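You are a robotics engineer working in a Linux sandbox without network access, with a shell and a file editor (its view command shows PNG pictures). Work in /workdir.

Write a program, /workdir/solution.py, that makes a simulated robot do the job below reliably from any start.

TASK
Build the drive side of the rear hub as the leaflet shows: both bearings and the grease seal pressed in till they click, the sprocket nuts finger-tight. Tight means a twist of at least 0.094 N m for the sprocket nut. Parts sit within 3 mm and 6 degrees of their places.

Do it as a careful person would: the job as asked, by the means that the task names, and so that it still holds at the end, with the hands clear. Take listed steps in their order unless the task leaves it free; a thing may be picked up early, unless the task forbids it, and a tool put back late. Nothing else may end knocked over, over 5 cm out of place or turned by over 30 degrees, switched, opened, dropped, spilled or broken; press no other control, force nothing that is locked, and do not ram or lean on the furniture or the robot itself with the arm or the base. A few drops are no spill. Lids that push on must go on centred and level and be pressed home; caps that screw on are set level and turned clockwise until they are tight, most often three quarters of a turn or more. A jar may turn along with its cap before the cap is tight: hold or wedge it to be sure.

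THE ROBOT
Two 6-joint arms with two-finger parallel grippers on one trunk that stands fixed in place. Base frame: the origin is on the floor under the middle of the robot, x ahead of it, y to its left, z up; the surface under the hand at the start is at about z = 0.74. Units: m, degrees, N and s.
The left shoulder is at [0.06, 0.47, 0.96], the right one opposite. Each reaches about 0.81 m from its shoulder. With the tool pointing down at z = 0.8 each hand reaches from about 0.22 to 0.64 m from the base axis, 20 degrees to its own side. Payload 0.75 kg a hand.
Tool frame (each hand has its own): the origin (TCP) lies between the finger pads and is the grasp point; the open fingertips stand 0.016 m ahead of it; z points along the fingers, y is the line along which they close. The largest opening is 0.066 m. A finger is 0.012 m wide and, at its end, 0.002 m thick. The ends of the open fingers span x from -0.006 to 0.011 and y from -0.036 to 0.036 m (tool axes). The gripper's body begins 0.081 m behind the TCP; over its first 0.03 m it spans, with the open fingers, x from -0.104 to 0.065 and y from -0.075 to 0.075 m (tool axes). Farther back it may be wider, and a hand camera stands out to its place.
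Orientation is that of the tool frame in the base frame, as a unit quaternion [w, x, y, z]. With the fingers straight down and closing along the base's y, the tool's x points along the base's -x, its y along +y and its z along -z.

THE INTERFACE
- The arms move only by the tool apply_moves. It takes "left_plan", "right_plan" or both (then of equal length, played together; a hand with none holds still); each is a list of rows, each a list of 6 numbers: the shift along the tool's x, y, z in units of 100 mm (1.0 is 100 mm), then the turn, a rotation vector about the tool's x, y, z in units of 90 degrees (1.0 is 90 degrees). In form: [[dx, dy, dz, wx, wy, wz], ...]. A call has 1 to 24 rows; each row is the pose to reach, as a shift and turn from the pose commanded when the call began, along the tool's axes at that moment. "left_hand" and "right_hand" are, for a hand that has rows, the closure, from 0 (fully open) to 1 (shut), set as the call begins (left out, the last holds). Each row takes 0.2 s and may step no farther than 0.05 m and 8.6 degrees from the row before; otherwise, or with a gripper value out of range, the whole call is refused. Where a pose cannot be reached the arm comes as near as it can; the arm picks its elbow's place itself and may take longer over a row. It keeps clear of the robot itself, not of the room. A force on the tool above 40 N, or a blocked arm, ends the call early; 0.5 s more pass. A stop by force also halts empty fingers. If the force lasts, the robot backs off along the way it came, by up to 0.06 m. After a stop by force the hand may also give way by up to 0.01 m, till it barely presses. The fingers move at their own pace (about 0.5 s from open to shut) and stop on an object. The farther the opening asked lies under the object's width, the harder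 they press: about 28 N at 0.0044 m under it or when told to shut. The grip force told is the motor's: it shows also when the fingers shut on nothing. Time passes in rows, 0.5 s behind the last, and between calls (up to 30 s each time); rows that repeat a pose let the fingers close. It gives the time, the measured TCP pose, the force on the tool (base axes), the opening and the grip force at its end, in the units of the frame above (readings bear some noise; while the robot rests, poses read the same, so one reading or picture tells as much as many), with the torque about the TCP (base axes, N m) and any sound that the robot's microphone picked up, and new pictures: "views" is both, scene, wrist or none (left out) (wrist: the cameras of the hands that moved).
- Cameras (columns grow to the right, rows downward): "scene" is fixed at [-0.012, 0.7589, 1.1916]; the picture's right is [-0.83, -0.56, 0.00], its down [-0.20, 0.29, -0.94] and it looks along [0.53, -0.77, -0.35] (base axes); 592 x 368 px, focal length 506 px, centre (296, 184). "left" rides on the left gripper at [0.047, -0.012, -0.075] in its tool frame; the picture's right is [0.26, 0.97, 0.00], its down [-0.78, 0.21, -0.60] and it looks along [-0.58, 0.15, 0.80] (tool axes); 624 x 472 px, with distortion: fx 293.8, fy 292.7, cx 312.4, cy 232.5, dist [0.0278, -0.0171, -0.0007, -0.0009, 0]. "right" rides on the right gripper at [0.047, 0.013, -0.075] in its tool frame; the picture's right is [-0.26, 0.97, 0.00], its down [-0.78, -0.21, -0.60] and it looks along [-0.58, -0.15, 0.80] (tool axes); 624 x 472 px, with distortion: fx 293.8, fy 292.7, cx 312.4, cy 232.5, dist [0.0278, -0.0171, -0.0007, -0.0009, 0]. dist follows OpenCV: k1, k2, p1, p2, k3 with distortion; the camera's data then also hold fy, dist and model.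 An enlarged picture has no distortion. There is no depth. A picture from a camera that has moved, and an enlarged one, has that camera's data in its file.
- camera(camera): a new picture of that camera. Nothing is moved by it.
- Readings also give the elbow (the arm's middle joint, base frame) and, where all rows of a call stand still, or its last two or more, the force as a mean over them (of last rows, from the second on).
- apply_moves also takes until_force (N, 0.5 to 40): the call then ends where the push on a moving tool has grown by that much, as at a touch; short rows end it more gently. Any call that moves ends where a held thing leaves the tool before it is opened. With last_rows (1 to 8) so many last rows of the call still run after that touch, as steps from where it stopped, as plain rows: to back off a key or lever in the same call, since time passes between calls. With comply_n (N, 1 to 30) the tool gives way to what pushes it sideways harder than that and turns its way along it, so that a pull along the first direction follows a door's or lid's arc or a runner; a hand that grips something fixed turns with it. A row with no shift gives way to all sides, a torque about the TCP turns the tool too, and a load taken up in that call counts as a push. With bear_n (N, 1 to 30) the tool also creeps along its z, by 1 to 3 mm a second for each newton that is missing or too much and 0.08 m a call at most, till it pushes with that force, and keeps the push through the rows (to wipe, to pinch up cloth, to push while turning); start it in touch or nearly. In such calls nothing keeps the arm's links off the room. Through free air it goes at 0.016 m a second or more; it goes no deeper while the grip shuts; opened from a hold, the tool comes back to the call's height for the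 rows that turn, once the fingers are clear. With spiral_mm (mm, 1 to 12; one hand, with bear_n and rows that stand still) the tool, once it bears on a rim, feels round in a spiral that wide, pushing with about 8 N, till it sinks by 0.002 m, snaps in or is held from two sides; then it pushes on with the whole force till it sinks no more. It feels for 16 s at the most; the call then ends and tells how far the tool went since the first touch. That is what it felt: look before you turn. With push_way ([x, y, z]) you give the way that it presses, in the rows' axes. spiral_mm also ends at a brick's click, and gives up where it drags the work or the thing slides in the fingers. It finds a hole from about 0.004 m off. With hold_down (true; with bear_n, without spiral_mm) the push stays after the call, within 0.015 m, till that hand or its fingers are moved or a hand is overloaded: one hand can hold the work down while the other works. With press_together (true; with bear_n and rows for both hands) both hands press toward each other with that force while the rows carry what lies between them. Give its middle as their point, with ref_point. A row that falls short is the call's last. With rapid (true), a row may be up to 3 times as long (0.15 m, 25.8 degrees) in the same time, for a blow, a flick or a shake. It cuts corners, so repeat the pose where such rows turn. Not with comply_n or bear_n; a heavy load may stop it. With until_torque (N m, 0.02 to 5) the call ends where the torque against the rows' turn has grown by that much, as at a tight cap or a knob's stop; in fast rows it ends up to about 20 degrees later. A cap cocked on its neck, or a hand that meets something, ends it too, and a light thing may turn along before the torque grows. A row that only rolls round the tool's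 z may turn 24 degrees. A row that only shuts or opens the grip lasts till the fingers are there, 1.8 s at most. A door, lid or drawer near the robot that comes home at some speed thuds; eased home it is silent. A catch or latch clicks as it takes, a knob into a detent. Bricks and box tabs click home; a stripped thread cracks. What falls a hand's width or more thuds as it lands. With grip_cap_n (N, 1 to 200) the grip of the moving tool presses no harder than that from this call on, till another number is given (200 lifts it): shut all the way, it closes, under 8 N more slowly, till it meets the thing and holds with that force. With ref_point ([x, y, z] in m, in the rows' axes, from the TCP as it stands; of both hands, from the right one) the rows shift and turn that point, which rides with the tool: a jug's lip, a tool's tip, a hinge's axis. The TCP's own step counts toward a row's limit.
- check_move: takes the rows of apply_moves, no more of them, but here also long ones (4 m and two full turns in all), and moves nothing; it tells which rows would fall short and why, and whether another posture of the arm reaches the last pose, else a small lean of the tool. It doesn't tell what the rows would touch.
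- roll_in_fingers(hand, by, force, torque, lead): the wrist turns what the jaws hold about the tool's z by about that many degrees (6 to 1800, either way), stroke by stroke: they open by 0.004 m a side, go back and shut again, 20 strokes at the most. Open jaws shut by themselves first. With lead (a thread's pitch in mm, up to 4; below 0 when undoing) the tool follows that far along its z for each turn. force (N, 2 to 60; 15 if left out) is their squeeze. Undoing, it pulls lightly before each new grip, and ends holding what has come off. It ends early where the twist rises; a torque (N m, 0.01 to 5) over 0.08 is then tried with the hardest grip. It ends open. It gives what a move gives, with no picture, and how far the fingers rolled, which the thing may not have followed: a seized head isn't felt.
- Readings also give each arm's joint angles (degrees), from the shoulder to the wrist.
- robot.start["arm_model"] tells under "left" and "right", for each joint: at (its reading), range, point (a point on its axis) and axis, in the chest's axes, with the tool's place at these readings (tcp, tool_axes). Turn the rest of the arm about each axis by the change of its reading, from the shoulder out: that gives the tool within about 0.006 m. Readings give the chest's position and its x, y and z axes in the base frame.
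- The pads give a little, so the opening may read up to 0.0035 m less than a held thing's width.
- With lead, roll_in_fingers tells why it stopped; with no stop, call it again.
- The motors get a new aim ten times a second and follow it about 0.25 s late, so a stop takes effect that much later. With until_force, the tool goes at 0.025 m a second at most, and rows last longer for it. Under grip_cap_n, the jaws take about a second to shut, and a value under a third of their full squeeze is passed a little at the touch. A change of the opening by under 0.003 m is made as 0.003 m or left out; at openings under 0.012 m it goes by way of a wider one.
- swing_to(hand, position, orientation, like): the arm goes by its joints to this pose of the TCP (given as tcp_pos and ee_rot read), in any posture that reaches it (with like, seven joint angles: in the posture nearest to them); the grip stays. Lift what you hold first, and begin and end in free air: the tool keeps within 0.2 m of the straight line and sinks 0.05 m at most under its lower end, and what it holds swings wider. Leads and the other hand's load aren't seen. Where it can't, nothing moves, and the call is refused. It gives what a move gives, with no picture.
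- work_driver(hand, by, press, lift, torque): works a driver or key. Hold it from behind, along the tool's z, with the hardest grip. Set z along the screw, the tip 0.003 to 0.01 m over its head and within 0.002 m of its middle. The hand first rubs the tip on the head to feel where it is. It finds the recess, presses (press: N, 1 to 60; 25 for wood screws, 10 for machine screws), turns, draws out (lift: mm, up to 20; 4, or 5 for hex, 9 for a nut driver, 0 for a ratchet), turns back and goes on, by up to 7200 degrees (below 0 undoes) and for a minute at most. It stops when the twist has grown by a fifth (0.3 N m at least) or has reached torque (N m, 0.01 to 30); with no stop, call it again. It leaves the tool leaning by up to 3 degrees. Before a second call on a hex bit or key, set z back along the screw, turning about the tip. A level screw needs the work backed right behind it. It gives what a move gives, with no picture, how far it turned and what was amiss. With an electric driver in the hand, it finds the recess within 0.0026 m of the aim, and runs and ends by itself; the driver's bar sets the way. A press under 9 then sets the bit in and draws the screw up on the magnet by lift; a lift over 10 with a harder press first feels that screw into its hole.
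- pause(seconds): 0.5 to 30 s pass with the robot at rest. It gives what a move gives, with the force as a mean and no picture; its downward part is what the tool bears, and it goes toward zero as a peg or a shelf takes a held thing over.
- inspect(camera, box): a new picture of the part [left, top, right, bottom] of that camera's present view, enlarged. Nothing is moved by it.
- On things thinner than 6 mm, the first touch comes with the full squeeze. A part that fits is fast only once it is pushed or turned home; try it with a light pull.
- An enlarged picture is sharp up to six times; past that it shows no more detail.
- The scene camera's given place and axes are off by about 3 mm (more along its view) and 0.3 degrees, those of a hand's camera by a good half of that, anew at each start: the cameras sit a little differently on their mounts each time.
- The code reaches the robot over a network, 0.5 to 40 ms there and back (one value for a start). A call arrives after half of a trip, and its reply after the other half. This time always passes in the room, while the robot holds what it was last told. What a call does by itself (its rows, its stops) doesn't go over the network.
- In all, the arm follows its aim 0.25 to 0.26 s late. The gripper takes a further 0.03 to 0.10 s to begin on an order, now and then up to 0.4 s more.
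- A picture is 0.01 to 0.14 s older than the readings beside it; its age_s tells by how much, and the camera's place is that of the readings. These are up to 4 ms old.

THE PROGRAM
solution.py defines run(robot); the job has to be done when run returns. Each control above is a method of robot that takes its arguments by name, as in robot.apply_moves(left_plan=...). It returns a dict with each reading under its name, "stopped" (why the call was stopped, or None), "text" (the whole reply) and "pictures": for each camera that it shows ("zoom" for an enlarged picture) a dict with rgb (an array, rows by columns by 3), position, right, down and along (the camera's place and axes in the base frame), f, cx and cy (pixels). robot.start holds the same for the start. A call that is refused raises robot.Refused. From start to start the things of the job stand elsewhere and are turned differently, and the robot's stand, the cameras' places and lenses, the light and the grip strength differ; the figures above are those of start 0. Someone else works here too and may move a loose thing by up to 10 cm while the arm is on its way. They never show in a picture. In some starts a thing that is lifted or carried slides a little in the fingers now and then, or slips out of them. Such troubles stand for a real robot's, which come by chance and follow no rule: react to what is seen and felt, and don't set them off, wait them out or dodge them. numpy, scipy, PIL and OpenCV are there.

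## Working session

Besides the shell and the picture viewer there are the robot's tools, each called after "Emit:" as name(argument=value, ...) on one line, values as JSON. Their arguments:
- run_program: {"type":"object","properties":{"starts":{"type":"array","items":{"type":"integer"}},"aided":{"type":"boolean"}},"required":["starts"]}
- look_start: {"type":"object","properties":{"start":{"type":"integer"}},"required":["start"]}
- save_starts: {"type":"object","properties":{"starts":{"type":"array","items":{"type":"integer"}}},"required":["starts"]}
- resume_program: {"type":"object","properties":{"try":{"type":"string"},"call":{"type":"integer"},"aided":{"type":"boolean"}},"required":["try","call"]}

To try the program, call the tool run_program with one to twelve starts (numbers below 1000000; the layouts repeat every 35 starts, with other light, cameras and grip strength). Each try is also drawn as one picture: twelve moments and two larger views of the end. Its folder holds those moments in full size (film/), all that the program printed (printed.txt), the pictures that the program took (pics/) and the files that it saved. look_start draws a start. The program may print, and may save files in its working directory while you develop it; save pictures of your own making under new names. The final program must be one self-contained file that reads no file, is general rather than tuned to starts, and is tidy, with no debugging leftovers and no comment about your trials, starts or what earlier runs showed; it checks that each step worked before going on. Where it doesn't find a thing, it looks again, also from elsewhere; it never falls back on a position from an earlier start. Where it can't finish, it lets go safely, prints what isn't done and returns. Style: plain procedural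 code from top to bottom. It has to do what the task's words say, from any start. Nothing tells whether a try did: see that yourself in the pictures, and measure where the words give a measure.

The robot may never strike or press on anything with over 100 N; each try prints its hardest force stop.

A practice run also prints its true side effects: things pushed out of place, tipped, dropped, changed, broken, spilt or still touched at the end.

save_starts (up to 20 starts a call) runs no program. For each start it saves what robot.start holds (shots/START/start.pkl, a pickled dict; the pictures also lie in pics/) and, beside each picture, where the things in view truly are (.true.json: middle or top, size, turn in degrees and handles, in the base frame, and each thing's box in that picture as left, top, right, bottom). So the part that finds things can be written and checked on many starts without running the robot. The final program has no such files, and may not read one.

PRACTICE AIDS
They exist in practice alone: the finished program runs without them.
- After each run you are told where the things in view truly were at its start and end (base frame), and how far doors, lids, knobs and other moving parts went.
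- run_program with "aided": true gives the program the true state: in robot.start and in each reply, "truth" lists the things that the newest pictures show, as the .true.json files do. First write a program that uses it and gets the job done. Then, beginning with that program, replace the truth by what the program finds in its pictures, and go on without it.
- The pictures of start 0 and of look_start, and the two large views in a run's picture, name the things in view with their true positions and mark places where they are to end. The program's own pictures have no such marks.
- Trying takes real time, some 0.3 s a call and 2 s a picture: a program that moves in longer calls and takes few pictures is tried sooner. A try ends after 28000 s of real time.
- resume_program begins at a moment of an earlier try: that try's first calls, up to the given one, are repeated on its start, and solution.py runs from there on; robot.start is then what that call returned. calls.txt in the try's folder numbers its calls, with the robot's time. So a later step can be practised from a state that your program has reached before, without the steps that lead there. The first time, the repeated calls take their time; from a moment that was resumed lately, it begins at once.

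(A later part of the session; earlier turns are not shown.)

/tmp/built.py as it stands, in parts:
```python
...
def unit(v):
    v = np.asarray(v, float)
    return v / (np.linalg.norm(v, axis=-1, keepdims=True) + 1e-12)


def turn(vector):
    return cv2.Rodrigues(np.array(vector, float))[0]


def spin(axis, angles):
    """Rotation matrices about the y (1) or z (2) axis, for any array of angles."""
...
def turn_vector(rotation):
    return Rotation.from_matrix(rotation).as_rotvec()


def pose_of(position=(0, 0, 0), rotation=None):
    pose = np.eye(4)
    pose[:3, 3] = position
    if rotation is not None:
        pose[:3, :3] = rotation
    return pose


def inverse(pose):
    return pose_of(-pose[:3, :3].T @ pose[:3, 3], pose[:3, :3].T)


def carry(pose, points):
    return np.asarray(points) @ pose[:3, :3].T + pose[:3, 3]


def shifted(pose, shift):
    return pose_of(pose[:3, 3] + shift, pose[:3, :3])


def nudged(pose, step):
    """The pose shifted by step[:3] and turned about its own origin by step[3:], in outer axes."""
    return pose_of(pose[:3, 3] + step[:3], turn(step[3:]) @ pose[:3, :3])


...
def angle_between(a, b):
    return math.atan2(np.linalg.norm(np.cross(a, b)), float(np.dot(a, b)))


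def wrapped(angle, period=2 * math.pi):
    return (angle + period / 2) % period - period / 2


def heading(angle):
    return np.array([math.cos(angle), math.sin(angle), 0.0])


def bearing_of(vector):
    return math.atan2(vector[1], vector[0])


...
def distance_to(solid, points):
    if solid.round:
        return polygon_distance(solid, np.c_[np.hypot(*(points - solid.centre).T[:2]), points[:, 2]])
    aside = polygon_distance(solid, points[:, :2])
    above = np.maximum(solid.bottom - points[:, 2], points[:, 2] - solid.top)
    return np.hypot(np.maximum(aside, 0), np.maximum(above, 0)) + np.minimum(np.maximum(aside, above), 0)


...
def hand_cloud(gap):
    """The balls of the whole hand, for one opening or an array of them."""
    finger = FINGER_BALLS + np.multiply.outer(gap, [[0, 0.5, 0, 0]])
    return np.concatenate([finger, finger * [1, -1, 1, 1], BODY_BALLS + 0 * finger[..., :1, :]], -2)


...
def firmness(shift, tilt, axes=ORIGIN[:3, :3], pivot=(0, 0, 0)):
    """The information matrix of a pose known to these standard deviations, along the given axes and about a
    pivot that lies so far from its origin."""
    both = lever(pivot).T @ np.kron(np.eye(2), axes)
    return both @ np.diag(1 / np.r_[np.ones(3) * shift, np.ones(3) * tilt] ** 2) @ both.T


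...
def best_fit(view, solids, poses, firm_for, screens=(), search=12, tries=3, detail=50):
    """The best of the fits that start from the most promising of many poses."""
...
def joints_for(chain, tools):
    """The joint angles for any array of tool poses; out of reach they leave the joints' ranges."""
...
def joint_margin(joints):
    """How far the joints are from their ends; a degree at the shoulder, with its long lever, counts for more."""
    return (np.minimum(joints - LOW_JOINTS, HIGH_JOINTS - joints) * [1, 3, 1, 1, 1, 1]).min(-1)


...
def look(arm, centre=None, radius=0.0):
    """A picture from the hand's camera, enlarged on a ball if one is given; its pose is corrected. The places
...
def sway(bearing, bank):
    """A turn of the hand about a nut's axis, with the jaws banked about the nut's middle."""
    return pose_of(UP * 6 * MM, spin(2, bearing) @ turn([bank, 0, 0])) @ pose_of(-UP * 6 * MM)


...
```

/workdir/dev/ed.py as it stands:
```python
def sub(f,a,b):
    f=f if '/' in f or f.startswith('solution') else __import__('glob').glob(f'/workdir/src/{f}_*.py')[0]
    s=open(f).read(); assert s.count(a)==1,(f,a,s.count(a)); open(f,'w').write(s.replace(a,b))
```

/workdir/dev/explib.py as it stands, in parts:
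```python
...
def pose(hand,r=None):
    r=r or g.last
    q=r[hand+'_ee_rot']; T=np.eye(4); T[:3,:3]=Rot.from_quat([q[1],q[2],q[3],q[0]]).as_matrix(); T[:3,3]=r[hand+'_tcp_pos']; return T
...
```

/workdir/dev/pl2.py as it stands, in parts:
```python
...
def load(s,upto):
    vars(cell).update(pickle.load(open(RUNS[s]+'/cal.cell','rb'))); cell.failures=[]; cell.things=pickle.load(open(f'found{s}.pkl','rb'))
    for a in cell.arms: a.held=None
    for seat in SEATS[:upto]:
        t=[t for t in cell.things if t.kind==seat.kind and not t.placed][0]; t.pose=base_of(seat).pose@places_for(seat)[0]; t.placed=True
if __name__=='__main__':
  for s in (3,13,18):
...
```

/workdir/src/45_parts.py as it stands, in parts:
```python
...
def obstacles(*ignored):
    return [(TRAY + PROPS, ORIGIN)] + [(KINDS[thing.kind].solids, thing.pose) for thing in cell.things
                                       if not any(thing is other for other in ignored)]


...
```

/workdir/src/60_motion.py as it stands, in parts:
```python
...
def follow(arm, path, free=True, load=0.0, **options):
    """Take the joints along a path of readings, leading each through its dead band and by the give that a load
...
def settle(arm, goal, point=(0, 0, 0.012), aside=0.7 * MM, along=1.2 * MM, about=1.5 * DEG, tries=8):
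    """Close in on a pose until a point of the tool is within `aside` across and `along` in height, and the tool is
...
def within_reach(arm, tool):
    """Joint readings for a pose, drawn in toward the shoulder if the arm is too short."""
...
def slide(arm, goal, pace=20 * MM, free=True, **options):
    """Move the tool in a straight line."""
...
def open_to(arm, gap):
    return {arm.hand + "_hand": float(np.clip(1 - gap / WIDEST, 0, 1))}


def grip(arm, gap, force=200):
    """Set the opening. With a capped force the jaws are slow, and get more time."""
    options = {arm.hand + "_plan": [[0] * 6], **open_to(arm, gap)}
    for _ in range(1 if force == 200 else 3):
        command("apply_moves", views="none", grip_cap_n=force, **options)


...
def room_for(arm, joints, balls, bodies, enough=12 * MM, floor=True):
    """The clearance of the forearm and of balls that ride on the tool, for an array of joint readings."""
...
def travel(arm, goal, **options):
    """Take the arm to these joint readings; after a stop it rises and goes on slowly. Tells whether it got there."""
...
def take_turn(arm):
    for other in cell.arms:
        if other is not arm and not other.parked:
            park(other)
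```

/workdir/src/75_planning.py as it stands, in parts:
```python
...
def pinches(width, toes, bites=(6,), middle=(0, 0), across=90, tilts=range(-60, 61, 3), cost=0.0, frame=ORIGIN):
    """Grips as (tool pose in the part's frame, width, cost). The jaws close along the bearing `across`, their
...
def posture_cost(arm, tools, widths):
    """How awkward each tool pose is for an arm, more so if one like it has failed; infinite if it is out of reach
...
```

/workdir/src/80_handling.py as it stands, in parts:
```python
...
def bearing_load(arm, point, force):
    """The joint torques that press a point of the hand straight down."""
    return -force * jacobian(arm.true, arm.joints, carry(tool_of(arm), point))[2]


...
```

```bash
cd /workdir; for s in 1 4 5 0 17 12; do echo "--- $s"; sed -n '/DONE sprocket/,$p' runs/062_start$s/log.txt | awk '/^== screw/{printf "\n%s: ",substr($0,10)} /^   nut/{gsub(/[\[\]]/," "); printf "%s(%.0f,%.0f)%.1f@%s ",($2<0.7?"?"$2:""),$3,$4,$5,$6} /twist/{printf "T%s/%s ",$2,$3} /left the tool/{printf "L"} /passed its limit/{printf "STOP "} /^DONE nut|^FAILED nut/{printf "%s",$1}' ; echo; done | cut -c1-420
```

```text
--- 1

left 36 60 tilt 12 cam 0.2 [0. 0.]: (-0,0)8.2@42 (0,-1)6.9@36 (1,-0)5.7@36 (1,-1)4.4@36 (1,-2)3.2@36 (1,-1)2.0@36 (1,-2)0.7@36 T0.18/25 (1,-1)0.7@11 (1,-0)0.4@9 T0.28/25 (1,-0)0.6@8 DONE
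left 44 60 tilt 12 cam 0.2 [0. 0.]: (0,-0)8.3@58 (-0,-0)6.8@44 (-0,-0)5.4@44 (-0,-0)4.2@44 (-1,-0)3.0@44 (-1,-1)1.9@44 (-2,-1)0.4@44 T-0.01/25 (-1,-1)0.4@20 (2,0)0.1@35 T0.25/25 (2,0)0.1@35 DONE
left 344 60 tilt 15 cam -0.3 [0. 0.]: (-0,0)7.6@42 (-0,0)5.8@44 (-0,1)4.6@44 (0,0)3.2@44 (0,0)2.1@44 (-0,0)0.9@44 T0.02/25 (-0,0)0.5@19 (1,0)0.1@44 T0.05/25 (1,0)0.0@19 (1,0)-0.4@44 T0.39/25 (0,0)-0.5@24 (-0,0)-0.2@21 T0.14/25 (-0,0)-0.2@21 DONE
left 352 60 tilt 18 cam -0.3 [0. 0.]: (-1,0)8.6@12 (-0,2)7.2@52 (-0,3)5.8@52 (0,2)4.5@52 (-0,2)3.4@52 (0,3)2.0@52 (-0,2)0.7@52 T-0.04/25 (-0,2)0.6@27 (-0,0)0.6@38 T0.15/25 (-0,0)0.7@38 DONE
--- 4

left 304 60 tilt 33 cam 0.5 [0. 0.]: (0,0)8.5@44 (-0,-0)6.9@4 (-0,0)5.7@4 (-0,0)4.4@4 (0,0)3.2@4 (-0,0)1.9@4 (1,0)0.8@4 T-0.05/25 (-0,0)0.8@39 L?0.34(3,-1)-2.3@34 
left 304 60 tilt 33 cam 0.5 [0. 0.]: (4,0)1.2@16 ?0.31(3,0)4.7@14 
left 304 60 tilt 33 cam 0.5 [0. 0.]: (4,0)0.8@12 (4,-0)0.4@10 T0.12/19 (4,-0)0.3@10 DONE
right 36 60 tilt 36 cam 0.6 [0. 0.]: (0,0)8.2@13 (-0,-0)6.6@36 (0,-0)5.4@35 (-0,-1)4.1@36 (1,-1)2.8@36 (0,-0)1.7@36 (-1,-1)0.5@35 T0.19/25 (-0,-0)0.3@11 (-1,-0)0.2@48 T0.34/13 (-0,-0)0.4@48 DONE
left 296 60 tilt 30 cam 0.5 [0. 0.]: (0,-0)8.4@41 (-0,0)6.5@56 (-0,0)5.3@56 (-0,0)4.0@56 (-0,0)2.7@56 (-0,0)1.5@56 (-0,0)0.5@56 T0.35/25 (-1,1)0.1@32 (-0,0)0.4@20 T0.06/12 (-0,1)0.1@20 (0,0)0.1@19 T0.0/12 (-0,1)0.1@19 (-0,0)-0.2@18 T0.08/12 (-0,1)0.3@18 (-0,0)0.3@18 T-0.07/12 (-0,1)0.1@18 (-0,0)0.1@17 T0.12/12 (-0,1)0.2@17 DONE
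left 344 60 tilt 33 cam -0.5 [0. 0.]: (0,-0)7.2@56 (-0,2)6.2@44 (1,2)4.8@44 (1,2)3.3@44 (1,2)2.0@44 (1,2)1.0@44 (0,3)-0.2@44 T0.04/25 (1,2)-0.3@19 (1,0)-0.6@26 T0.2/25 (1,-0)-0.4@25 DONE
--- 5

right 76 60 tilt 33 cam -0.5 [0. 0.]: (0,-0)7.5@58 (-0,-1)6.4@15 (0,1)4.9@15 (-0,1)3.5@15 (-0,-1)2.5@15 (0,0)1.4@16 (-0,1)-0.1@15 T0.16/25 (-0,1)-0.1@50 ?0.22(0,3)0.4@3 
right 76 60 tilt 33 cam -0.5 [0. 0.]: (0,4)0.1@28 ?0.21(-0,3)0.8@3 
right 76 60 tilt 33 cam -0.5 [0. 0.]: (0,4)0.0@27 ?0.28(2,3)-1.8@55 FAILED
--- 0

right 72 60 tilt 24 cam -0.4 [0. 0.]: (-0,-0)7.8@59 (1,1)6.2@12 (0,0)5.2@12 (1,0)3.8@12 (2,0)2.8@12 (2,1)1.5@12 (1,1)-0.0@13 T0.04/24 (2,0)0.1@48 (0,1)-0.0@29 T0.15/12 (0,1)0.2@29 DONE
left 348 60 tilt 33 cam -0.5 [0. 0.]: (0,-0)7.4@56 (-1,-0)6.2@48 (1,-1)5.3@48 (2,-0)3.6@48 (2,-0)2.4@48 (0,-1)1.3@48 (2,-1)0.2@48 T0.02/25 (2,0)-0.4@23 (3,-0)-0.4@27 T0.1/25 (3,-1)-0.2@27 (2,-1)0.1@26 T0.2/25 (3,-1)-0.2@25 DONE
right 80 60 tilt 24 cam -0.4 [0. 0.]: (0,-0)7.6@42 (0,-0)6.1@20 (0,-1)5.1@20 (0,-0)3.5@20 (0,0)2.3@20 (0,0)1.2@20 (-0,-1)-0.1@20 T0.04/25 (0,-0)-0.1@54 (-0,-0)-0.3@24 T0.23/21 (0,0)-0.1@23 DONE
right 92 48 tilt 45 cam 0.7 [-14.  14.]: (-0,-0)8.1@56 (-0,-0)6.6@44 (1,2)5.6@45 L(1,4)4.7@42 LLL(1,3)3.7@47 LLLL(0,4)3.2@46 LLLL?0.0(0,0)0.0@0 
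right 92 48 tilt 45 cam 0.7 [-14.  14.]: (-0,0)2.0@19 LL(0,2)5.7@31 (0,5)1.5@0 LLLL(0,5)0.4@31 T0.04/25 (0,5)0.3@7 L(0,4)-0.2@57 T0.29/12 (0,5)0.1@59 DONE
--- 17

left 348 60 tilt 27 cam -0.5 [0. 0.]: (-0,-1)8.0@45 (-0,0)6.5@49 (0,1)5.1@48 (0,1)3.7@49 (-0,1)2.6@48 (0,1)1.2@48 (1,0)0.1@48 T0.05/25 (0,1)-0.2@24 (0,1)0.2@9 T0.14/12 (0,0)0.2@9 DONE
left 356 60 tilt 30 cam -0.5 [0. 0.]: (-0,-0)7.7@43 (-1,0)6.5@57 (-2,0)5.0@56 (0,0)3.8@56 (1,-0)2.5@57 (1,0)1.4@57 (2,0)0.3@57 T0.12/24 (1,0)0.1@34 (2,0)-0.1@23 T0.27/25 (2,0)0.1@23 DONE
right 72 60 tilt 42 cam -0.7 [0. 0.]: (-0,-1)7.4@57 (-0,-0)6.2@13 (-0,0)4.6@12 (1,1)3.6@11 (2,1)2.3@11 (2,1)1.2@12 (2,1)0.0@11 T0.1/25 (2,1)-0.4@47 (1,1)-0.3@27 T0.25/12 (1,1)-0.2@27 DONE
left 320 48 tilt 45 cam 0.7 [-14.  14.]: (-0,0)7.8@58 L?0.46(-0,-4)-3.3@55 
left 320 48 tilt 45 cam 0.7 [-14.  14.]: (-0,-2)7.5@60 (-0,-2)6.3@34 LL(-1,-2)5.1@7 L(0,-3)4.7@37 L(1,-2)3.5@47 LLL(1,-1)2.9@1 LL(0,-3)3.0@59 LLLL(1,-2)2.3@32 LLL(1,-3)1.1@33 LLLLL(2,-2)-0.3@47 T0.02/12 (2,-3)-0.1@47 (1,-3)-0.1@43 T0.03/12 (2,-3)-0.2@43 (1,-3)0.3@39 T-0.04/12 (2,-3)-0.2@39 (2,-3)0.1@39 T-0.0/12 (1,-3)-0.0@39 (1,-3)-0.1@39 LT0.07/12 (2,-3)-0.0@39 (2,-3)0.1@39 T0.06/12 (1,-3)-0.1@39 
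left 0 44 tilt 42 cam -0.7 [-12. -12.]: (-1,-0)0.3@38 STOP (-0,0)0.1@36 T-0.09/12 (-1,3)-0.2@39 (-1,3)-0.2@37 T0.03/12 ?0.29(-1,3)-0.4@37 LL(0,-0)-0.0@34 T0.09/12 (0,0)-0.0@35 LSTOP ?0.36(4,-0)10.0@15 FAILED
--- 12

left 348 60 tilt 24 cam -0.4 [0. 0.]: (-0,-0)7.8@0 (0,0)6.9@48 (-0,0)5.7@47 (-0,1)4.4@48 (1,0)3.3@48 (1,0)1.8@48 (1,1)0.6@48 T0.02/25 (1,1)0.5@23 ?0.24(3,-2)-0.2@35 
left 348 60 tilt 24 cam -0.4 [0. 0.]: (2,0)-0.4@24 (2,0)-0.1@23 T0.23/25 (2,0)-0.1@23 DONE
left 340 60 tilt 27 cam -0.5 [0. 0.]: (-0,-0)7.8@26 (-0,0)6.6@40 (-1,1)5.5@40 (-1,1)4.2@40 (-0,2)3.0@40 (0,2)2.0@40 (0,2)0.4@40 T0.12/25 (0,1)0.3@16 (0,1)0.3@60 T0.14/12 (0,1)0.2@60 DONE
right 72 60 tilt 27 cam -0.5 [0. 0.]: (0,-0)7.6@28 (-0,-0)5.9@12 (-0,-0)4.8@12 (-1,-0)3.4@12 (-1,0)2.1@12 (-1,-0)1.0@12 (-0,-0)-0.4@12 T-0.01/25 (0,0)-0.4@47 (0,0)-0.4@11 T0.14/25 (-0,-0)-0.6@9 DONE
left 316 48 tilt 42 cam 0.7 [-14.  14.]: (-0,0)7.8@39 (1,-0)6.6@22 LLL(1,-0)6.2@28 LLL(0,2)6.0@22 L(0,0)6.0@54 (-0,0)5.5@23 L(1,1)5.8@28 (0,0)5.5@35 L(0,1)5.3@40 LL(2,0)4.8@28 (0,1)4.7@27 L(1,2)4.6@29 (1,-1)4.7@51 LLL(1,-0)4.2@23 LLL(1,-1)4.1@59 
left 316 48 tilt 42 cam 0.7 [-14.  14.]: (-0,0)3.9@59 LL(1,-0)4.1@28 LL(0,0)3.7@7 LL(0,0)3.6@39 LL(1,-1)3.4@50 LLLL(0,1)3.3@43 LLLL(2,2)3.2@44 LLL(1,0)3.0@41 LL(1,0)3.0@43 L(1,-0)2.9@30 LL(2,-1)2.4@9 LLL(2,-1)1.6@16 L(2,-1)1.6@31 LLL(2,-2)1.3@32 LLL(2,-2)0.4@26 T0.38/15 (3,-2)0.4@41 
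right 92 48 tilt 45 cam 0.7 [-14.  14.]: (-0,-0)0.6@41 L(-0,5)0.5@32 T0.31/25 (-1,4)0.2@31 DONE
```

```bash
cd /workdir/dev; export OMP_NUM_THREADS=1; cat > pl7.py <<'E'
from pl2 import *
import multiprocessing as mp
def one(s):
    load(s,16); nut=[t for t in cell.things if t.kind=='nut' and not t.placed][0]; out=[]
    for t in cell.things:
        if t.kind=='nut' and t.placed: t.pose=shifted(t.pose,-UP*THREAD)
    nuts=[t for t in cell.things if t.kind=='nut']
    for k in (0,):
        for i,t in enumerate(nuts): t.pose=pose_of(.05*heading((k+i)*90*DEG)+UP*.0964); t.placed=True
        nut=nuts[0]; foot=nut.pose[:3,3]
        G=pinches(13,(3.5,5.5),(4,8),tilts=range(0,67,3)); grips,_,costs=map(np.array,zip(*G))
        balls,bodies=hand_cloud(NUT_OPENING),obstacles(nut)
        for span,*banks in [(60,0,0),(52,0,0),(44,0,0),(38,0,0),(44,-6,-6),(44,6,6),(44,-7,7),(44,-12,-12),(44,12,12)]:
            res=[]
            for arm in cell.arms:
                ends=np.array([[(f,banks[0]),(f-span,banks[1])] for f in range(0,360,4)])*DEG
                ways=np.array([[shifted(sway(*at),foot) for at in np.linspace(*p,9)] for p in ends]); tools=(ways@grips[:,None,None]).reshape(-1,9,4,4)
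                cost=np.repeat(costs,len(ends))+posture_cost(arm,tools[:,::4],13*MM).max(1); best=None
                for j in np.argsort(cost)[:600]:
                    if not np.isfinite(cost[j]) or best and cost[j]>best[0]: break
                    J=joints_for(arm.true,tools[j])
                    if joint_margin(J).min()>3*DEG and np.abs(np.diff(J,axis=0)).max()<.5*span*DEG:
                        room=room_for(arm,J,balls,bodies,2.5*MM).min(); c=cost[j]+2.5-room/MM
                        if room>-.5*MM and (not best or c<best[0]):
                            eyes=(tools[j,::4]@arm.mount)[:,:3,3]; sg=foot+np.linspace(.1,.9,17)[:,None,None]*(eyes-foot); bl=((np.hypot(sg[...,0],sg[...,1])<20*MM)&(sg[...,2]<125*MM)).any(0)
                            g=grips[j//len(ends)]; best=(c,f"{arm.hand[0]}{c:.1f} t{angle_between(g[:3,2],-UP)/DEG:.0f} g{(j//len(ends))%4} r{room/MM:.1f} {''.join('x' if b else 'o' for b in bl)}")
                if best: res.append(best)
            out.append(f"{span}/{banks[0]}/{banks[1]}: {min(res)[1] if res else '-'}")
    print(s,' | '.join(out),flush=True)
if __name__=='__main__': mp.Pool(2).map(one,[0,5,17,19,4,2],1)
E
time python3 pl7.py
```

```text
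5 60/0/0: - | 52/0/0: - | 44/0/0: - | 38/0/0: - | 44/-6/-6: - | 44/6/6: - | 44/-7/7: - | 44/-12/-12: l9.5 t48 g2 r0.3 xoo | 44/12/12: r9.4 t48 g2 r0.3 oox
0 60/0/0: r6.3 t39 g2 r0.6 oox | 52/0/0: r5.5 t36 g3 r2.4 oox | 44/0/0: r4.7 t36 g3 r2.4 oox | 38/0/0: r4.5 t36 g3 r2.4 oox | 44/-6/-6: l5.0 t39 g2 r2.5 xoo | 44/6/6: r3.4 t36 g0 r2.3 oox | 44/-7/7: r3.7 t36 g2 r2.5 ooo | 44/-12/-12: l4.4 t42 g2 r2.5 xxo | 44/12/12: r3.5 t39 g2 r2.5 oxx
17 60/0/0: - | 52/0/0: l8.2 t39 g2 r0.6 xoo | 44/0/0: l7.1 t39 g2 r0.6 xoo | 38/0/0: l6.5 t39 g2 r0.6 xoo | 44/-6/-6: l4.9 t39 g2 r2.5 xoo | 44/6/6: - | 44/-7/7: l6.3 t39 g2 r0.6 xoo | 44/-12/-12: l4.2 t42 g2 r2.5 xxo | 44/12/12: -
19 60/0/0: r2.5 t33 g0 r2.2 oox | 52/0/0: r2.2 t30 g0 r2.5 oox | 44/0/0: r2.0 t30 g0 r2.5 oox | 38/0/0: r2.0 t30 g0 r2.5 oox | 44/-6/-6: r3.0 t27 g0 r1.9 oox | 44/6/6: r2.0 t33 g0 r2.3 oox | 44/-7/7: r1.7 t39 g2 r2.5 ooo | 44/-12/-12: r4.8 t33 g2 r0.9 ooo | 44/12/12: r2.4 t33 g2 r2.5 oxx
4 60/0/0: l2.2 t30 g0 r2.5 xoo | 52/0/0: l2.0 t30 g0 r2.5 xoo | 44/0/0: l1.9 t30 g0 r2.5 xoo | 38/0/0: l1.8 t30 g0 r2.5 xoo | 44/-6/-6: l2.0 t33 g0 r2.3 xoo | 44/6/6: r2.1 t33 g0 r2.3 oox | 44/-7/7: l1.5 t39 g0 r2.1 ooo | 44/-12/-12: l2.3 t33 g2 r2.5 ooo | 44/12/12: r2.4 t33 g2 r2.5 oox
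2 60/0/0: l1.4 t27 g0 r2.5 xoo | 52/0/0: l1.4 t27 g0 r2.5 xoo | 44/0/0: l1.3 t30 g0 r2.5 ooo | 38/0/0: l0.9 t30 g0 r2.5 ooo | 44/-6/-6: l1.1 t30 g0 r2.3 ooo | 44/6/6: l1.6 t21 g0 r2.3 ooo | 44/-7/7: l1.1 t33 g0 r2.1 ooo | 44/-12/-12: l1.5 t27 g2 r2.5 ooo | 44/12/12: l2.1 t12 g2 r2.5 ooo
real	0m15.106s
user	0m26.605s
sys	0m0.882s
```

```bash
cd /workdir/dev; export OMP_NUM_THREADS=1; cat > pl8.py <<'E'
from pl2 import *
import multiprocessing as mp
def one(s):
    load(s,16); nuts=[t for t in cell.things if t.kind=='nut']
    for i,t in enumerate(nuts): t.pose=pose_of(.05*heading(i*90*DEG)+UP*.0964); t.placed=True
    nut=nuts[0]; foot=nut.pose[:3,3]; balls,bodies=hand_cloud(NUT_OPENING),obstacles(nut); arm=cell.arms[0]
    for span,*banks in [(44,0,0),(40,0,0),(44,-5,5),(44,-8,8),(44,-10,0),(44,-12,4),(44,-6,-6),(44,-10,-10),(44,-14,0),(44,-19,7),(40,-8,4),(40,-6,-6)]:
        out=[]
        for toe in (2,3.5,5):
            G=pinches(13,(toe,),(4,8),tilts=range(21,67,2)); grips,_,costs=map(np.array,zip(*G))
            ends=np.array([[(f,banks[0]),(f-span,banks[1])] for f in range(0,360,2)])*DEG
            ways=np.array([[shifted(sway(*at),foot) for at in np.linspace(*p,5)] for p in ends]); tools=(ways@grips[:,None,None]).reshape(-1,5,4,4)
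            cost=np.repeat(costs,len(ends))+posture_cost(arm,tools[:,::2],13*MM).max(1); best=None
            for j in np.argsort(cost)[:500]:
                if not np.isfinite(cost[j]): break
                J=joints_for(arm.true,tools[j])
                if joint_margin(J).min()>3*DEG and np.abs(np.diff(J,axis=0)).max()<span*DEG:
                    room=room_for(arm,J,balls,bodies,2.5*MM).min()
                    if not best or room>best[0]+1e-4: g=grips[j//len(ends)]; best=(room,f"r{room/MM:.1f} c{cost[j]:.1f} t{angle_between(g[:3,2],-UP)/DEG:.0f} b{(j//len(ends))%2} f{(j%len(ends))*2}")
            out.append(best[1] if best else '-')
        print(s,span,banks,' | '.join(out),flush=True)
if __name__=='__main__': mp.Pool(2).map(one,[5,17],1)
E
time python3 pl8.py | sort -s -k1,1
```

```text
17 44 [0, 0] r-1.7 c5.4 t37 b0 f346 | r-0.2 c5.4 t37 b0 f346 | r1.3 c5.5 t37 b0 f346
17 40 [0, 0] r-1.0 c5.9 t37 b1 f344 | r0.1 c6.0 t37 b1 f344 | r1.4 c6.0 t37 b1 f344
17 44 [-5, 5] r-0.5 c5.1 t35 b0 f344 | r1.0 c5.1 t35 b0 f344 | r2.1 c5.2 t35 b0 f344
17 44 [-8, 8] r0.2 c5.1 t37 b0 f334 | r1.1 c5.6 t37 b0 f332 | r2.4 c6.0 t41 b0 f326
17 44 [-10, 0] r-0.0 c4.7 t35 b0 f356 | r1.5 c4.7 t35 b0 f356 | r2.5 c4.7 t35 b0 f356
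17 44 [-12, 4] r-0.4 c4.1 t37 b0 f346 | r1.1 c4.1 t37 b0 f346 | r2.4 c4.6 t41 b0 f336
17 44 [-6, -6] r0.8 c5.0 t37 b0 f354 | r2.3 c5.0 t37 b0 f354 | r2.4 c4.2 t39 b0 f354
17 44 [-10, -10] r-0.0 c3.8 t41 b0 f358 | r1.5 c3.8 t41 b0 f358 | r2.5 c3.8 t41 b0 f358
17 44 [-14, 0] r-0.8 c3.5 t37 b0 f358 | r0.7 c3.6 t37 b0 f356 | r2.1 c3.7 t37 b0 f356
17 44 [-19, 7] r-1.8 c2.8 t49 b0 f324 | r-0.3 c2.7 t49 b0 f324 | r1.1 c2.9 t47 b0 f324
17 40 [-8, 4] r0.4 c5.1 t35 b0 f342 | r1.9 c5.5 t35 b0 f340 | r2.5 c5.8 t37 b0 f334
17 40 [-6, -6] r0.8 c4.5 t37 b0 f352 | r2.3 c4.6 t37 b0 f352 | r2.5 c4.0 t39 b0 f350
5 44 [0, 0] r-3.5 c8.3 t51 b1 f338 | r-3.5 c8.3 t51 b1 f338 | r-3.6 c7.1 t49 b0 f340
5 40 [0, 0] r-3.5 c6.4 t49 b0 f338 | r-3.2 c6.0 t51 b0 f338 | r-3.0 c6.0 t53 b0 f338
5 44 [-5, 5] r-2.8 c7.4 t49 b1 f338 | r-2.7 c6.3 t47 b0 f340 | r-2.7 c6.3 t47 b0 f340
5 44 [-8, 8] r-2.9 c6.6 t49 b1 f338 | r-2.7 c6.6 t47 b0 f350 | r-1.8 c6.8 t45 b0 f338
5 44 [-10, 0] r-2.7 c7.0 t47 b1 f350 | r-2.4 c7.6 t51 b1 f340 | r-1.3 c6.6 t45 b0 f350
5 44 [-12, 4] r-2.9 c5.6 t51 b0 f342 | r-2.6 c6.6 t47 b0 f340 | r-1.2 c7.3 t47 b0 f338
5 44 [-6, -6] r-2.5 c7.8 t49 b1 f350 | r-2.6 c7.8 t49 b1 f350 | r-2.1 c7.1 t47 b0 f348
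5 44 [-10, -10] r-1.7 c7.1 t49 b1 f352 | r-1.5 c7.2 t47 b0 f354 | r-0.2 c6.7 t47 b0 f352
5 44 [-14, 0] r-2.3 c6.3 t47 b1 f350 | r-1.8 c6.1 t45 b0 f350 | r-0.3 c6.6 t45 b0 f348
5 44 [-19, 7] r-1.8 c6.6 t45 b0 f340 | r-0.4 c7.7 t49 b0 f332 | r0.8 c7.7 t49 b0 f332
5 40 [-8, 4] r-3.0 c6.6 t47 b1 f346 | r-2.7 c7.1 t45 b0 f338 | r-2.6 c6.1 t47 b0 f338
5 40 [-6, -6] r-2.6 c7.2 t49 b1 f348 | r-2.7 c7.2 t49 b1 f348 | r-2.1 c6.4 t47 b0 f346
real	0m32.044s
user	0m43.469s
sys	0m0.658s
```

```bash
cd /workdir/dev; export OMP_NUM_THREADS=1; cat > t1.py <<'E'
from pl2 import *
load(5,16); nuts=[t for t in cell.things if t.kind=='nut']
for i,t in enumerate(nuts): t.pose=pose_of(.05*heading(i*90*DEG)+UP*.0964); t.placed=True
nut=nuts[0]; foot=nut.pose[:3,3]; arm=cell.arms[0]
for tilt,first,span,gap in ((49,340,44,21),(49,340,44,17.5),(49,340,44,13),(45,336,44,21),(45,336,44,17.5),(45,332,44,21)):
  for g in pinches(13,(3.5,),(4,),tilts=[tilt]):
    out=[]
    for b in (first,first-span/2,first-span):
        T=shifted(sway(b*DEG,0),foot)@g[0]; J=joints_for(arm.true,T); B=hand_cloud(gap*MM); P=carry(T,B[:,:3]); best=(9,)
        for t in cell.things:
            if t.placed and t is not nut:
                for s in KINDS[t.kind].solids:
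                    d=distance_to(s,carry(inverse(t.pose),P))-B[:,3]
                    if d.min()<best[0]: best=(d.min(),t.kind,B[d.argmin()],P[d.argmin()])
        out.append(f"m{joint_margin(J)/DEG:.0f} q2 {J[2]/DEG:.0f} {best[0]/MM:.1f} {best[1]} ball{np.round(best[2]/MM).astype(int).tolist()} z{best[3][2]/MM:.0f}")
    if 'm-' not in out[1]: print(tilt,first,gap,' | '.join(out))
E
python3 t1.py
```

```text
49 340 21 m13 q2 25 -5.1 hub ball[20, -15, -36, 1] z125 | m14 q2 34 -2.2 hub ball[18, -31, -29, 1] z122 | m7 q2 19 0.4 carrier ball[12, -19, 0, 0] z108
49 340 17.5 m13 q2 25 -3.5 hub ball[20, -13, -36, 1] z125 | m14 q2 34 -2.4 collar ball[16, -26, -22, 1] z119 | m7 q2 19 1.7 carrier ball[12, -17, 0, 0] z108
49 340 13 m13 q2 25 -1.3 hub ball[20, -11, -36, 1] z125 | m14 q2 34 -2.6 collar ball[16, -24, -22, 1] z119 | m7 q2 19 2.8 carrier ball[8, 6, 16, 0] z100
45 336 21 m7 q2 19 -1.1 hub ball[20, -15, -36, 1] z129 | m12 q2 24 -0.5 collar ball[15, -25, -16, 1] z118 | m-12 q2 0 1.7 carrier ball[12, -19, 0, 0] z109
45 336 17.5 m7 q2 19 0.1 hub ball[20, -13, -36, 1] z129 | m12 q2 24 -0.3 collar ball[16, -26, -22, 1] z121 | m-12 q2 0 3.0 carrier ball[12, -17, 0, 0] z109
45 332 21 m10 q2 22 -0.3 collar ball[16, -28, -22, 1] z121 | m11 q2 23 -0.3 collar ball[16, -28, -22, 1] z121 | m-12 q2 0 2.4 carrier ball[12, -19, 0, 0] z109
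45 332 21 m11 q2 26 -2.9 collar ball[-15, 28, -22, 1] z119 | m6 q2 26 -1.5 collar ball[-15, 28, -22, 1] z119 | m-12 q2 0 2.0 carrier ball[-8, 19, 0, 0] z108
```

```bash
cd /workdir/dev; export OMP_NUM_THREADS=1; cat > pl8.py <<'E'
from pl2 import *
import multiprocessing as mp
def sway(b,l): return pose_of(UP*6*MM,spin(2,b)@spin(1,-l))@pose_of(-UP*6*MM)
def one(s):
    load(s,16); nuts=[t for t in cell.things if t.kind=='nut']
    for i,t in enumerate(nuts): t.pose=pose_of(.05*heading(i*90*DEG)+UP*.0964); t.placed=True
    nut=nuts[0]; foot=nut.pose[:3,3]; balls,bodies=hand_cloud(NUT_OPENING),obstacles(nut); arm=cell.arms[0]
    for span,*L in [(44,0,0,0),(44,0,0,6),(44,0,0,12),(44,0,0,18),(44,0,3,16),(52,0,0,10),(52,0,2,18),(60,0,0,12)]:
        out=[]
        for toe in (2.6,3.5,4.5):
            G=pinches(13,(toe,),(4,8),tilts=range(21,67,2)); grips,_,costs=map(np.array,zip(*G))
            U=np.linspace(0,1,7)
            ways=np.array([[shifted(sway((f-span*u)*DEG,np.interp(u,(0,.5,1),L)*DEG),foot) for u in U] for f in range(0,360,2)]); tools=(ways@grips[:,None,None]).reshape(-1,7,4,4)
            cost=np.repeat(costs,180)+posture_cost(arm,tools[:,::3],13*MM).max(1); best=None
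            for j in np.argsort(cost)[:400]:
                if not np.isfinite(cost[j]): break
                J=joints_for(arm.true,tools[j])
                if joint_margin(J).min()>3*DEG and np.abs(np.diff(J,axis=0)).max()<span*DEG*.6:
                    room=room_for(arm,J,balls,bodies,2.5*MM).min()
                    if not best or room>best[0]+1e-4: g=grips[j//180]; best=(room,f"r{room/MM:.1f} c{cost[j]:.1f} t{angle_between(g[:3,2],-UP)/DEG:.0f} b{(j//180)%2} f{(j%180)*2} q2 {J[:,2].min()/DEG:.0f}")
            out.append(best[1] if best else '-')
        print(s,span,L,' | '.join(out),flush=True)
if __name__=='__main__': mp.Pool(2).map(one,[5,17],1)
E
time python3 pl8.py | sort -s -k1,1
```

```text
17 44 [0, 0, 0] r-1.1 c5.4 t37 b0 f346 q2 18 | r-0.2 c5.4 t37 b0 f346 q2 18 | r0.8 c5.4 t37 b0 f346 q2 17
17 44 [0, 0, 6] r0.1 c5.3 t35 b0 f338 q2 18 | r1.0 c5.3 t35 b0 f338 q2 18 | r1.9 c6.0 t35 b0 f336 q2 18
17 44 [0, 0, 12] r0.1 c4.7 t35 b0 f336 q2 20 | r1.1 c5.8 t35 b1 f336 q2 17 | r2.0 c5.7 t35 b1 f334 q2 17
17 44 [0, 0, 18] r0.2 c5.8 t35 b1 f336 q2 17 | r0.9 c5.9 t35 b1 f334 q2 18 | r1.8 c6.1 t35 b1 f332 q2 16
17 44 [0, 3, 16] r-0.5 c6.2 t35 b0 f328 q2 23 | r0.4 c6.2 t35 b0 f328 q2 23 | r1.4 c6.2 t35 b0 f328 q2 22
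17 52 [0, 0, 10] r0.1 c5.9 t35 b0 f340 q2 17 | r1.0 c5.9 t35 b0 f340 q2 16 | r2.0 c5.9 t35 b0 f340 q2 16
17 52 [0, 2, 18] r-0.3 c8.0 t35 b0 f332 q2 18 | r0.4 c8.0 t35 b0 f332 q2 18 | r1.2 c6.8 t35 b1 f336 q2 17
17 60 [0, 0, 12] r-0.5 c7.4 t37 b1 f344 q2 17 | r0.1 c7.4 t37 b1 f344 q2 17 | r1.0 c7.4 t37 b1 f344 q2 17
5 44 [0, 0, 0] r-4.4 c7.3 t47 b0 f342 q2 16 | r-3.9 c7.4 t53 b0 f336 q2 21 | r-3.9 c7.4 t53 b0 f336 q2 21
5 44 [0, 0, 6] r-3.8 c8.2 t47 b0 f334 q2 17 | r-3.8 c8.2 t47 b0 f334 q2 17 | r-3.8 c8.2 t47 b0 f334 q2 17
5 44 [0, 0, 12] r-3.8 c7.4 t47 b0 f334 q2 26 | r-3.8 c7.4 t47 b0 f334 q2 26 | r-3.5 c9.7 t53 b0 f328 q2 23
5 44 [0, 0, 18] r-3.8 c8.0 t47 b0 f334 q2 26 | r-3.8 c8.0 t47 b0 f334 q2 26 | r-3.8 c8.0 t47 b0 f334 q2 26
5 44 [0, 3, 16] r-3.7 c7.6 t45 b0 f334 q2 21 | r-3.7 c7.6 t45 b0 f334 q2 21 | r-3.7 c7.5 t45 b0 f334 q2 21
5 52 [0, 0, 10] r-3.9 c8.7 t51 b0 f338 q2 22 | r-3.8 c8.6 t53 b0 f338 q2 25 | r-3.5 c8.6 t53 b0 f338 q2 25
5 52 [0, 2, 18] r-3.3 c9.7 t45 b0 f336 q2 19 | r-3.3 c9.7 t45 b0 f336 q2 19 | r-3.2 c9.6 t45 b0 f336 q2 19
5 60 [0, 0, 12] r-3.6 c9.6 t51 b1 f346 q2 19 | r-3.6 c9.6 t51 b1 f346 q2 19 | r-3.3 c9.5 t51 b1 f346 q2 19
real	0m13.435s
user	0m17.341s
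sys	0m0.529s
```

```bash
cd /workdir; export OMP_NUM_THREADS=1; cat > src/85_nuts.py <<'E'


# ---------------------------------------------------------------- turning nuts
# The studs lie too far off for an upright tool, so the hand leans, and swings about the stud stroke by stroke.

FACE = 60 * DEG
NUT_OPENING = 21 * MM
PITCH = 1.25 * MM
THREAD = 7.7 * MM
TIGHT = 0.094
# Kinds of stroke: its length and the bank of the jaws, in degrees, and how much worse it is than the first.
STROKES = [(60, 0, 0), (52, 0, 0.7), (44, 0, 1.5), (44, -6, 4), (44, 6, 4), (44, -10, 5), (44, 10, 5)]


def plan_strokes(nut, foot):
    """The best arm and grip for turning a nut that ends with its foot at a point, and the bearings of the jaws at the
    two ends of a stroke. Shut jaws set a nut square to them, so any stroke of well over half a face will do."""
    level, _, costs = map(np.array, zip(*pinches(13, (3, 4.5), (5.5,), tilts=range(0, 67, 3))))
    balls, bodies, best, plan = hand_cloud(NUT_OPENING), obstacles(nut), np.inf, None
    for (span, bank, toll), arm in itertools.product(STROKES, cell.arms):
        if toll >= best:
            break
        grips = pose_of(UP * 6 * MM, turn([bank * DEG, 0, 0])) @ pose_of(-UP * 6 * MM) @ level
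        bearings = (np.arange(0, 360, 4)[:, None] - np.linspace(0, span, 9)) * DEG
        ways = np.array([[pose_of(foot, spin(2, bearing)) for bearing in stroke] for stroke in bearings])
        tools = (ways @ grips[:, None, None]).reshape(-1, 9, 4, 4)
        cost = toll + np.repeat(4 * costs, len(ways)) + posture_cost(arm, tools[:, ::4], 13 * MM).max(1)
        sights = foot + np.linspace(0.1, 0.9, 17)[:, None, None] * ((tools[:, 4] @ arm.mount)[:, :3, 3] - foot)
        cost += 3 * ((np.hypot(sights[..., 0], sights[..., 1]) < 20 * MM) & (sights[..., 2] < 125 * MM)).any(0)
        for k in np.argsort(cost):
            if cost[k] >= best:
                break
            joints = joints_for(arm.true, tools[k])
            if joint_margin(joints).min() > 3 * DEG and np.abs(np.diff(joints, axis=0)).max() < 0.5 * span * DEG:
                room = room_for(arm, joints, balls, bodies, 2 * MM).min()
                if room > -3 * MM and cost[k] + 2 - room / MM < best:
                    best, plan = cost[k] + 2 - room / MM, (arm, grips[k // len(ways)], *bearings[k % len(ways), [0, -1]])
    return plan


def see_nut(arm, nut, base, stud):
    """Measure how a nut stands on its stud, and from that how the carrier has turned. Tells whether it is there."""
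    foot, along = carry(base.pose, stud), unit(np.cross(UP, carry(base.pose, stud)))
    view = look(arm, foot + UP * 8 * MM, 22 * MM)
    firm = firmness(np.array([1.5, 1.5, 3]) * MM, np.array([1, 1, 10]) * DEG)
    for play in (0, 3.5, -3.5):
        poses = [pose_of(foot + (UP * rise + along * play) * MM, spin(2, yaw * DEG))
                 for rise in (0, 3, 6, 9) for yaw in range(0, 60, 15)]
        found = best_fit(view, KINDS["nut"].solids, poses, lambda _: firm, obstacles(nut), view.focal[0] * 0.025)
        print('   nut', round(found.share, 2), np.round((found.pose[:3, 3] - foot) / MM, 1), round(bearing_of(found.pose[:3, 0]) / DEG % 60), round(wrapped(bearing_of(found.pose[:3, 3]), 90 * DEG) / DEG, 1))  #D
        if found.share > 0.6:
            turn_base(base, (found.pose[:3, 3] - foot) @ along / (50 * MM))
            nut.pose = found.pose
            return True
    return False


def screw_down(nut, base, stud):
    """Turn a nut down its stud until the shut jaws slip round it. Tells whether it ended low and tight."""
    plan = plan_strokes(nut, carry(base.pose, stud))
    if plan is None:
        return False
    arm, grasp, first, last = plan
    sprocket = next(thing for thing in cell.things if thing.kind == "sprocket")
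    anchor, at = inverse(grasp)[:3, 3], (first + last) / 2
    print('== screw', arm.hand, np.round(nut.pose[:2, 3] / MM), round(first / DEG % 360), round((first - last) / DEG), 'tilt', round(angle_between(grasp[:3, 2], -UP) / DEG), 'bank', round(grasp[2, 1] / DEG), 'toe', round(carry(grasp, TOES)[:, 2].min() / MM, 1))  #D

    def astray():
        """The way from the nut to where it is with the carrier in the middle of its play."""
        proper = 50 * MM * heading(round(bearing_of(nut.pose[:3, 3]) / (90 * DEG)) * 90 * DEG)
        return (base.pose[:3, 3] + proper - nut.pose[:3, 3]) * [1, 1, 0]

    def tool_for(bearing, rise=0.0):
        return pose_of(nut.pose[:3, 3] + astray().clip(-0.8 * MM, 0.8 * MM) + UP * rise, spin(2, bearing)) @ grasp

    def height():
        return nut.pose[2, 3] - carry(base.pose, stud)[2]

    def past_square(bearing):
        return wrapped(bearing_of(nut.pose[:3, 0]) - bearing, FACE)

    def swing(end, gap, push=0.0):
        nonlocal at
        bearings, at = np.linspace(at, end, 1 + math.ceil(abs(end - at) / (7.6 * DEG))), end
        follow(arm, [within_reach(arm, tool_for(bearing)) for bearing in bearings], gap > 0,
               bearing_load(arm, anchor, push), **open_to(arm, gap))

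    def stroke(start, end):
        swing(start, NUT_OPENING)
        settle(arm, tool_for(start), anchor, 1.6 * MM, 1.4 * MM, tries=3)
        swing(end, 0.0, 1.5 * (height() > 6 * MM))
        nut.pose = shifted(nut.pose, -UP * np.clip(height(), 0, PITCH * FACE / (2 * math.pi)))

    def seen():
        swing((first + last) / 2, NUT_OPENING)
        return see_nut(arm, nut, base, stud)

    def holds_fast():
        """A tight nut stays behind the jaws, and winds up the hand's joint, which springs back as they open."""
        end = min(np.arange(last, first - 8 * DEG, DEG), key=lambda end: abs(past_square(end) - 18 * DEG))
        stroke(min(first, end + 18 * DEG), end)
        before, wound, gripped = bearing_of(nut.pose[:3, 0]), arm.joints[5], arm.gap > 11 * MM
        w0, g0 = arm.wrench[5], arm.gap  #D
        grip(arm, NUT_OPENING)
        twist = (arm.joints[5] - wound) * STIFFNESS[5] / -grasp[2, 2]
        print('   twist', round(twist, 2), round(w0 - arm.wrench[5], 2), round(past_square(end) / DEG), round(g0 / MM, 1))  #D
        return seen() and gripped and abs(past_square(before)) < 6 * DEG and twist > TIGHT

    def draw_to_middle():
        square = np.clip(at + past_square(at), last, first)
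        stroke(square, square)
        settle(arm, shifted(tool_for(square), 0.7 * astray()), anchor, 0.6 * MM, 2 * MM, tries=5)
        grip(arm, NUT_OPENING)
        print('   centre')  #D

    take_turn(arm)
    travel(arm, within_reach(arm, tool_for(at, 30 * MM)), **open_to(arm, WIDEST))
    register(arm, sprocket, carry(base.pose, stud))
    if not see_nut(arm, nut, base, stud):
        cell.failures.append(tool_for(at))
        return False
    grip(arm, NUT_OPENING)
    slide(arm, tool_for(at), pace=5 * MM)
    tight, idle = False, 0
    while idle < 6 and not tight:
        start, before = min(first, last + 5 * DEG + past_square(last + 5 * DEG) % FACE), height()
        for _ in range(math.ceil(np.clip(height() / PITCH + 0.2, 0.3, 0.99) * 2 * math.pi / FACE)):
            stroke(start, last)
            start = first
        if not seen():
            break
        idle += height() > before - 0.4 * PITCH
        tight = height() < 1.2 * MM and holds_fast()
    for _ in range(3):
        if tight and np.linalg.norm(astray()) > 1.5 * MM:
            draw_to_middle()
            seen()
    slide(arm, tool_for(at, 45 * MM), pace=7 * MM)
    grip(arm, WIDEST)
    cell.failures += [] if tight else [tool_for(first), tool_for(last)]
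    return tight
E
python3 - <<'E'
import sys; sys.path.insert(0,'dev')
from ed import sub
sub('80','''def register(arm, base, point):
    """Shift the arm's frame so that a point of the hub or the carrier is where it is known to be, and note how
    that body is turned."""''','''def turn_base(base, angle):
    """Note that a body has turned about the spindle. The carrier, the sprocket and its nuts turn as one."""
    for thing in cell.things:
        if thing is base or thing.placed and {thing.kind, base.kind} <= {"carrier", "sprocket", "nut"}:
            thing.pose = pose_of(rotation=spin(2, angle)) @ thing.pose


def register(arm, base, point):
    """Shift the arm's frame so that a point of a body on the spindle is where it is known to be, and note how
    that body is turned."""''')
sub('80','''        turned = turn_vector(found.pose[:3, :3] @ base.pose[:3, :3].T)[2]
        spot = carry(inverse(base.pose), point)
        base.pose = nudged(base.pose, np.r_[np.zeros(5), turned])
''','''        spot = carry(inverse(base.pose), point)
        turn_base(base, turn_vector(found.pose[:3, :3] @ base.pose[:3, :3].T)[2])
''')
sub('90','for _ in range(3))\n        else','for _ in range(4))\n        else')
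E
cat > dev/pl6.py <<'E'
from pl2 import *
import multiprocessing as mp
def one(s):
    load(s,16); nuts=[t for t in cell.things if t.kind=='nut']; out=[]; t0=time.time()
    for i,t in enumerate(nuts): t.pose=pose_of(.05*heading(i*90*DEG)+UP*.0964); t.placed=True
    for nut in nuts:
        p=plan_strokes(nut,nut.pose[:3,3])
        out.append(p and f"{p[0].hand[0]} {(p[2]-p[3])/DEG:.0f} t{angle_between(p[1][:3,2],-UP)/DEG:.0f} b{p[1][2,1]/DEG:.0f} toe{carry(p[1],TOES)[:,2].min()/MM:.1f}")
    print(s,f'{time.time()-t0:.0f}s',out,flush=True)
if __name__=='__main__': mp.Pool(2).map(one,[int(a) for a in sys.argv[1:]] or [0,1,2,4,5,13,15,17,18,19],1)
E
cd dev; python3 pl6.py; nproc; grep -h "DONE carrier sim" -B3 ../runs/062_start*/log.txt | grep "seen carrier" | cut -c1-100
```

```text
1 1s ['l 60 t18 b0 toe3.0', 'l 60 t12 b0 toe3.0', 'l 60 t12 b0 toe3.0', 'l 60 t33 b0 toe3.0']
2 1s ['l 60 t27 b0 toe3.0', 'l 60 t18 b0 toe3.0', 'l 60 t21 b0 toe3.0', 'l 60 t24 b0 toe3.0']
0 2s ['r 44 t33 b0 toe3.0', 'l 60 t30 b0 toe3.0', 'r 60 t24 b0 toe3.0', 'r 60 t24 b0 toe3.0']
4 1s ['l 60 t30 b0 toe3.0', 'l 60 t33 b0 toe3.0', 'l 60 t15 b0 toe3.0', 'r 60 t36 b0 toe3.0']
13 0s ['l 60 t12 b0 toe3.0', 'l 60 t12 b0 toe3.0', 'l 60 t12 b0 toe3.0', 'l 60 t12 b0 toe3.0']
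15 1s ['l 60 t33 b0 toe3.0', 'l 60 t15 b0 toe3.0', 'l 60 t33 b0 toe3.0', 'r 60 t33 b0 toe3.0']
5 2s ['l 44 t49 b-10 toe3.0', 'l 60 t33 b0 toe3.0', 'r 60 t33 b0 toe3.0', 'r 60 t36 b0 toe3.0']
18 1s ['r 60 t27 b0 toe3.0', 'l 60 t27 b0 toe3.0', 'r 60 t24 b0 toe3.0', 'r 60 t21 b0 toe3.0']
19 1s ['r 60 t33 b0 toe3.0', 'l 60 t33 b0 toe3.0', 'r 60 t30 b0 toe3.0', 'r 60 t33 b0 toe3.0']
17 2s ['l 44 t39 b-6 toe3.0', 'l 60 t30 b0 toe3.0', 'l 60 t27 b0 toe3.0', 'r 60 t42 b0 toe3.0']
1
   seen carrier 0.93 996 [-0.   0.   0.6 -0.1 -0.1 -0. ]
   seen carrier 0.92 888 [-0.3  0.5  0.6 -0.2 -0.1  0.1]
   seen carrier 0.96 989 [ 0.2 -0.5  0.8 -0.2 -0.1 -0.2]
   seen carrier 0.93 950 [-0.6 -0.2  0.5  0.1 -0.   0.6]
   seen carrier 0.92 871 [-0.1 -0.3  0.6 -0.  -0.1 -0.2]
   seen carrier 0.93 885 [ 0.2 -0.2  0.5 -0.1 -0.2  0.3]
   seen carrier 0.92 989 [ 0.3 -0.5  0.7  0.1 -0.1  0.1]
   seen carrier 0.91 953 [-0.4 -0.7  0.4 -0.1 -0.1 -0.9]
```

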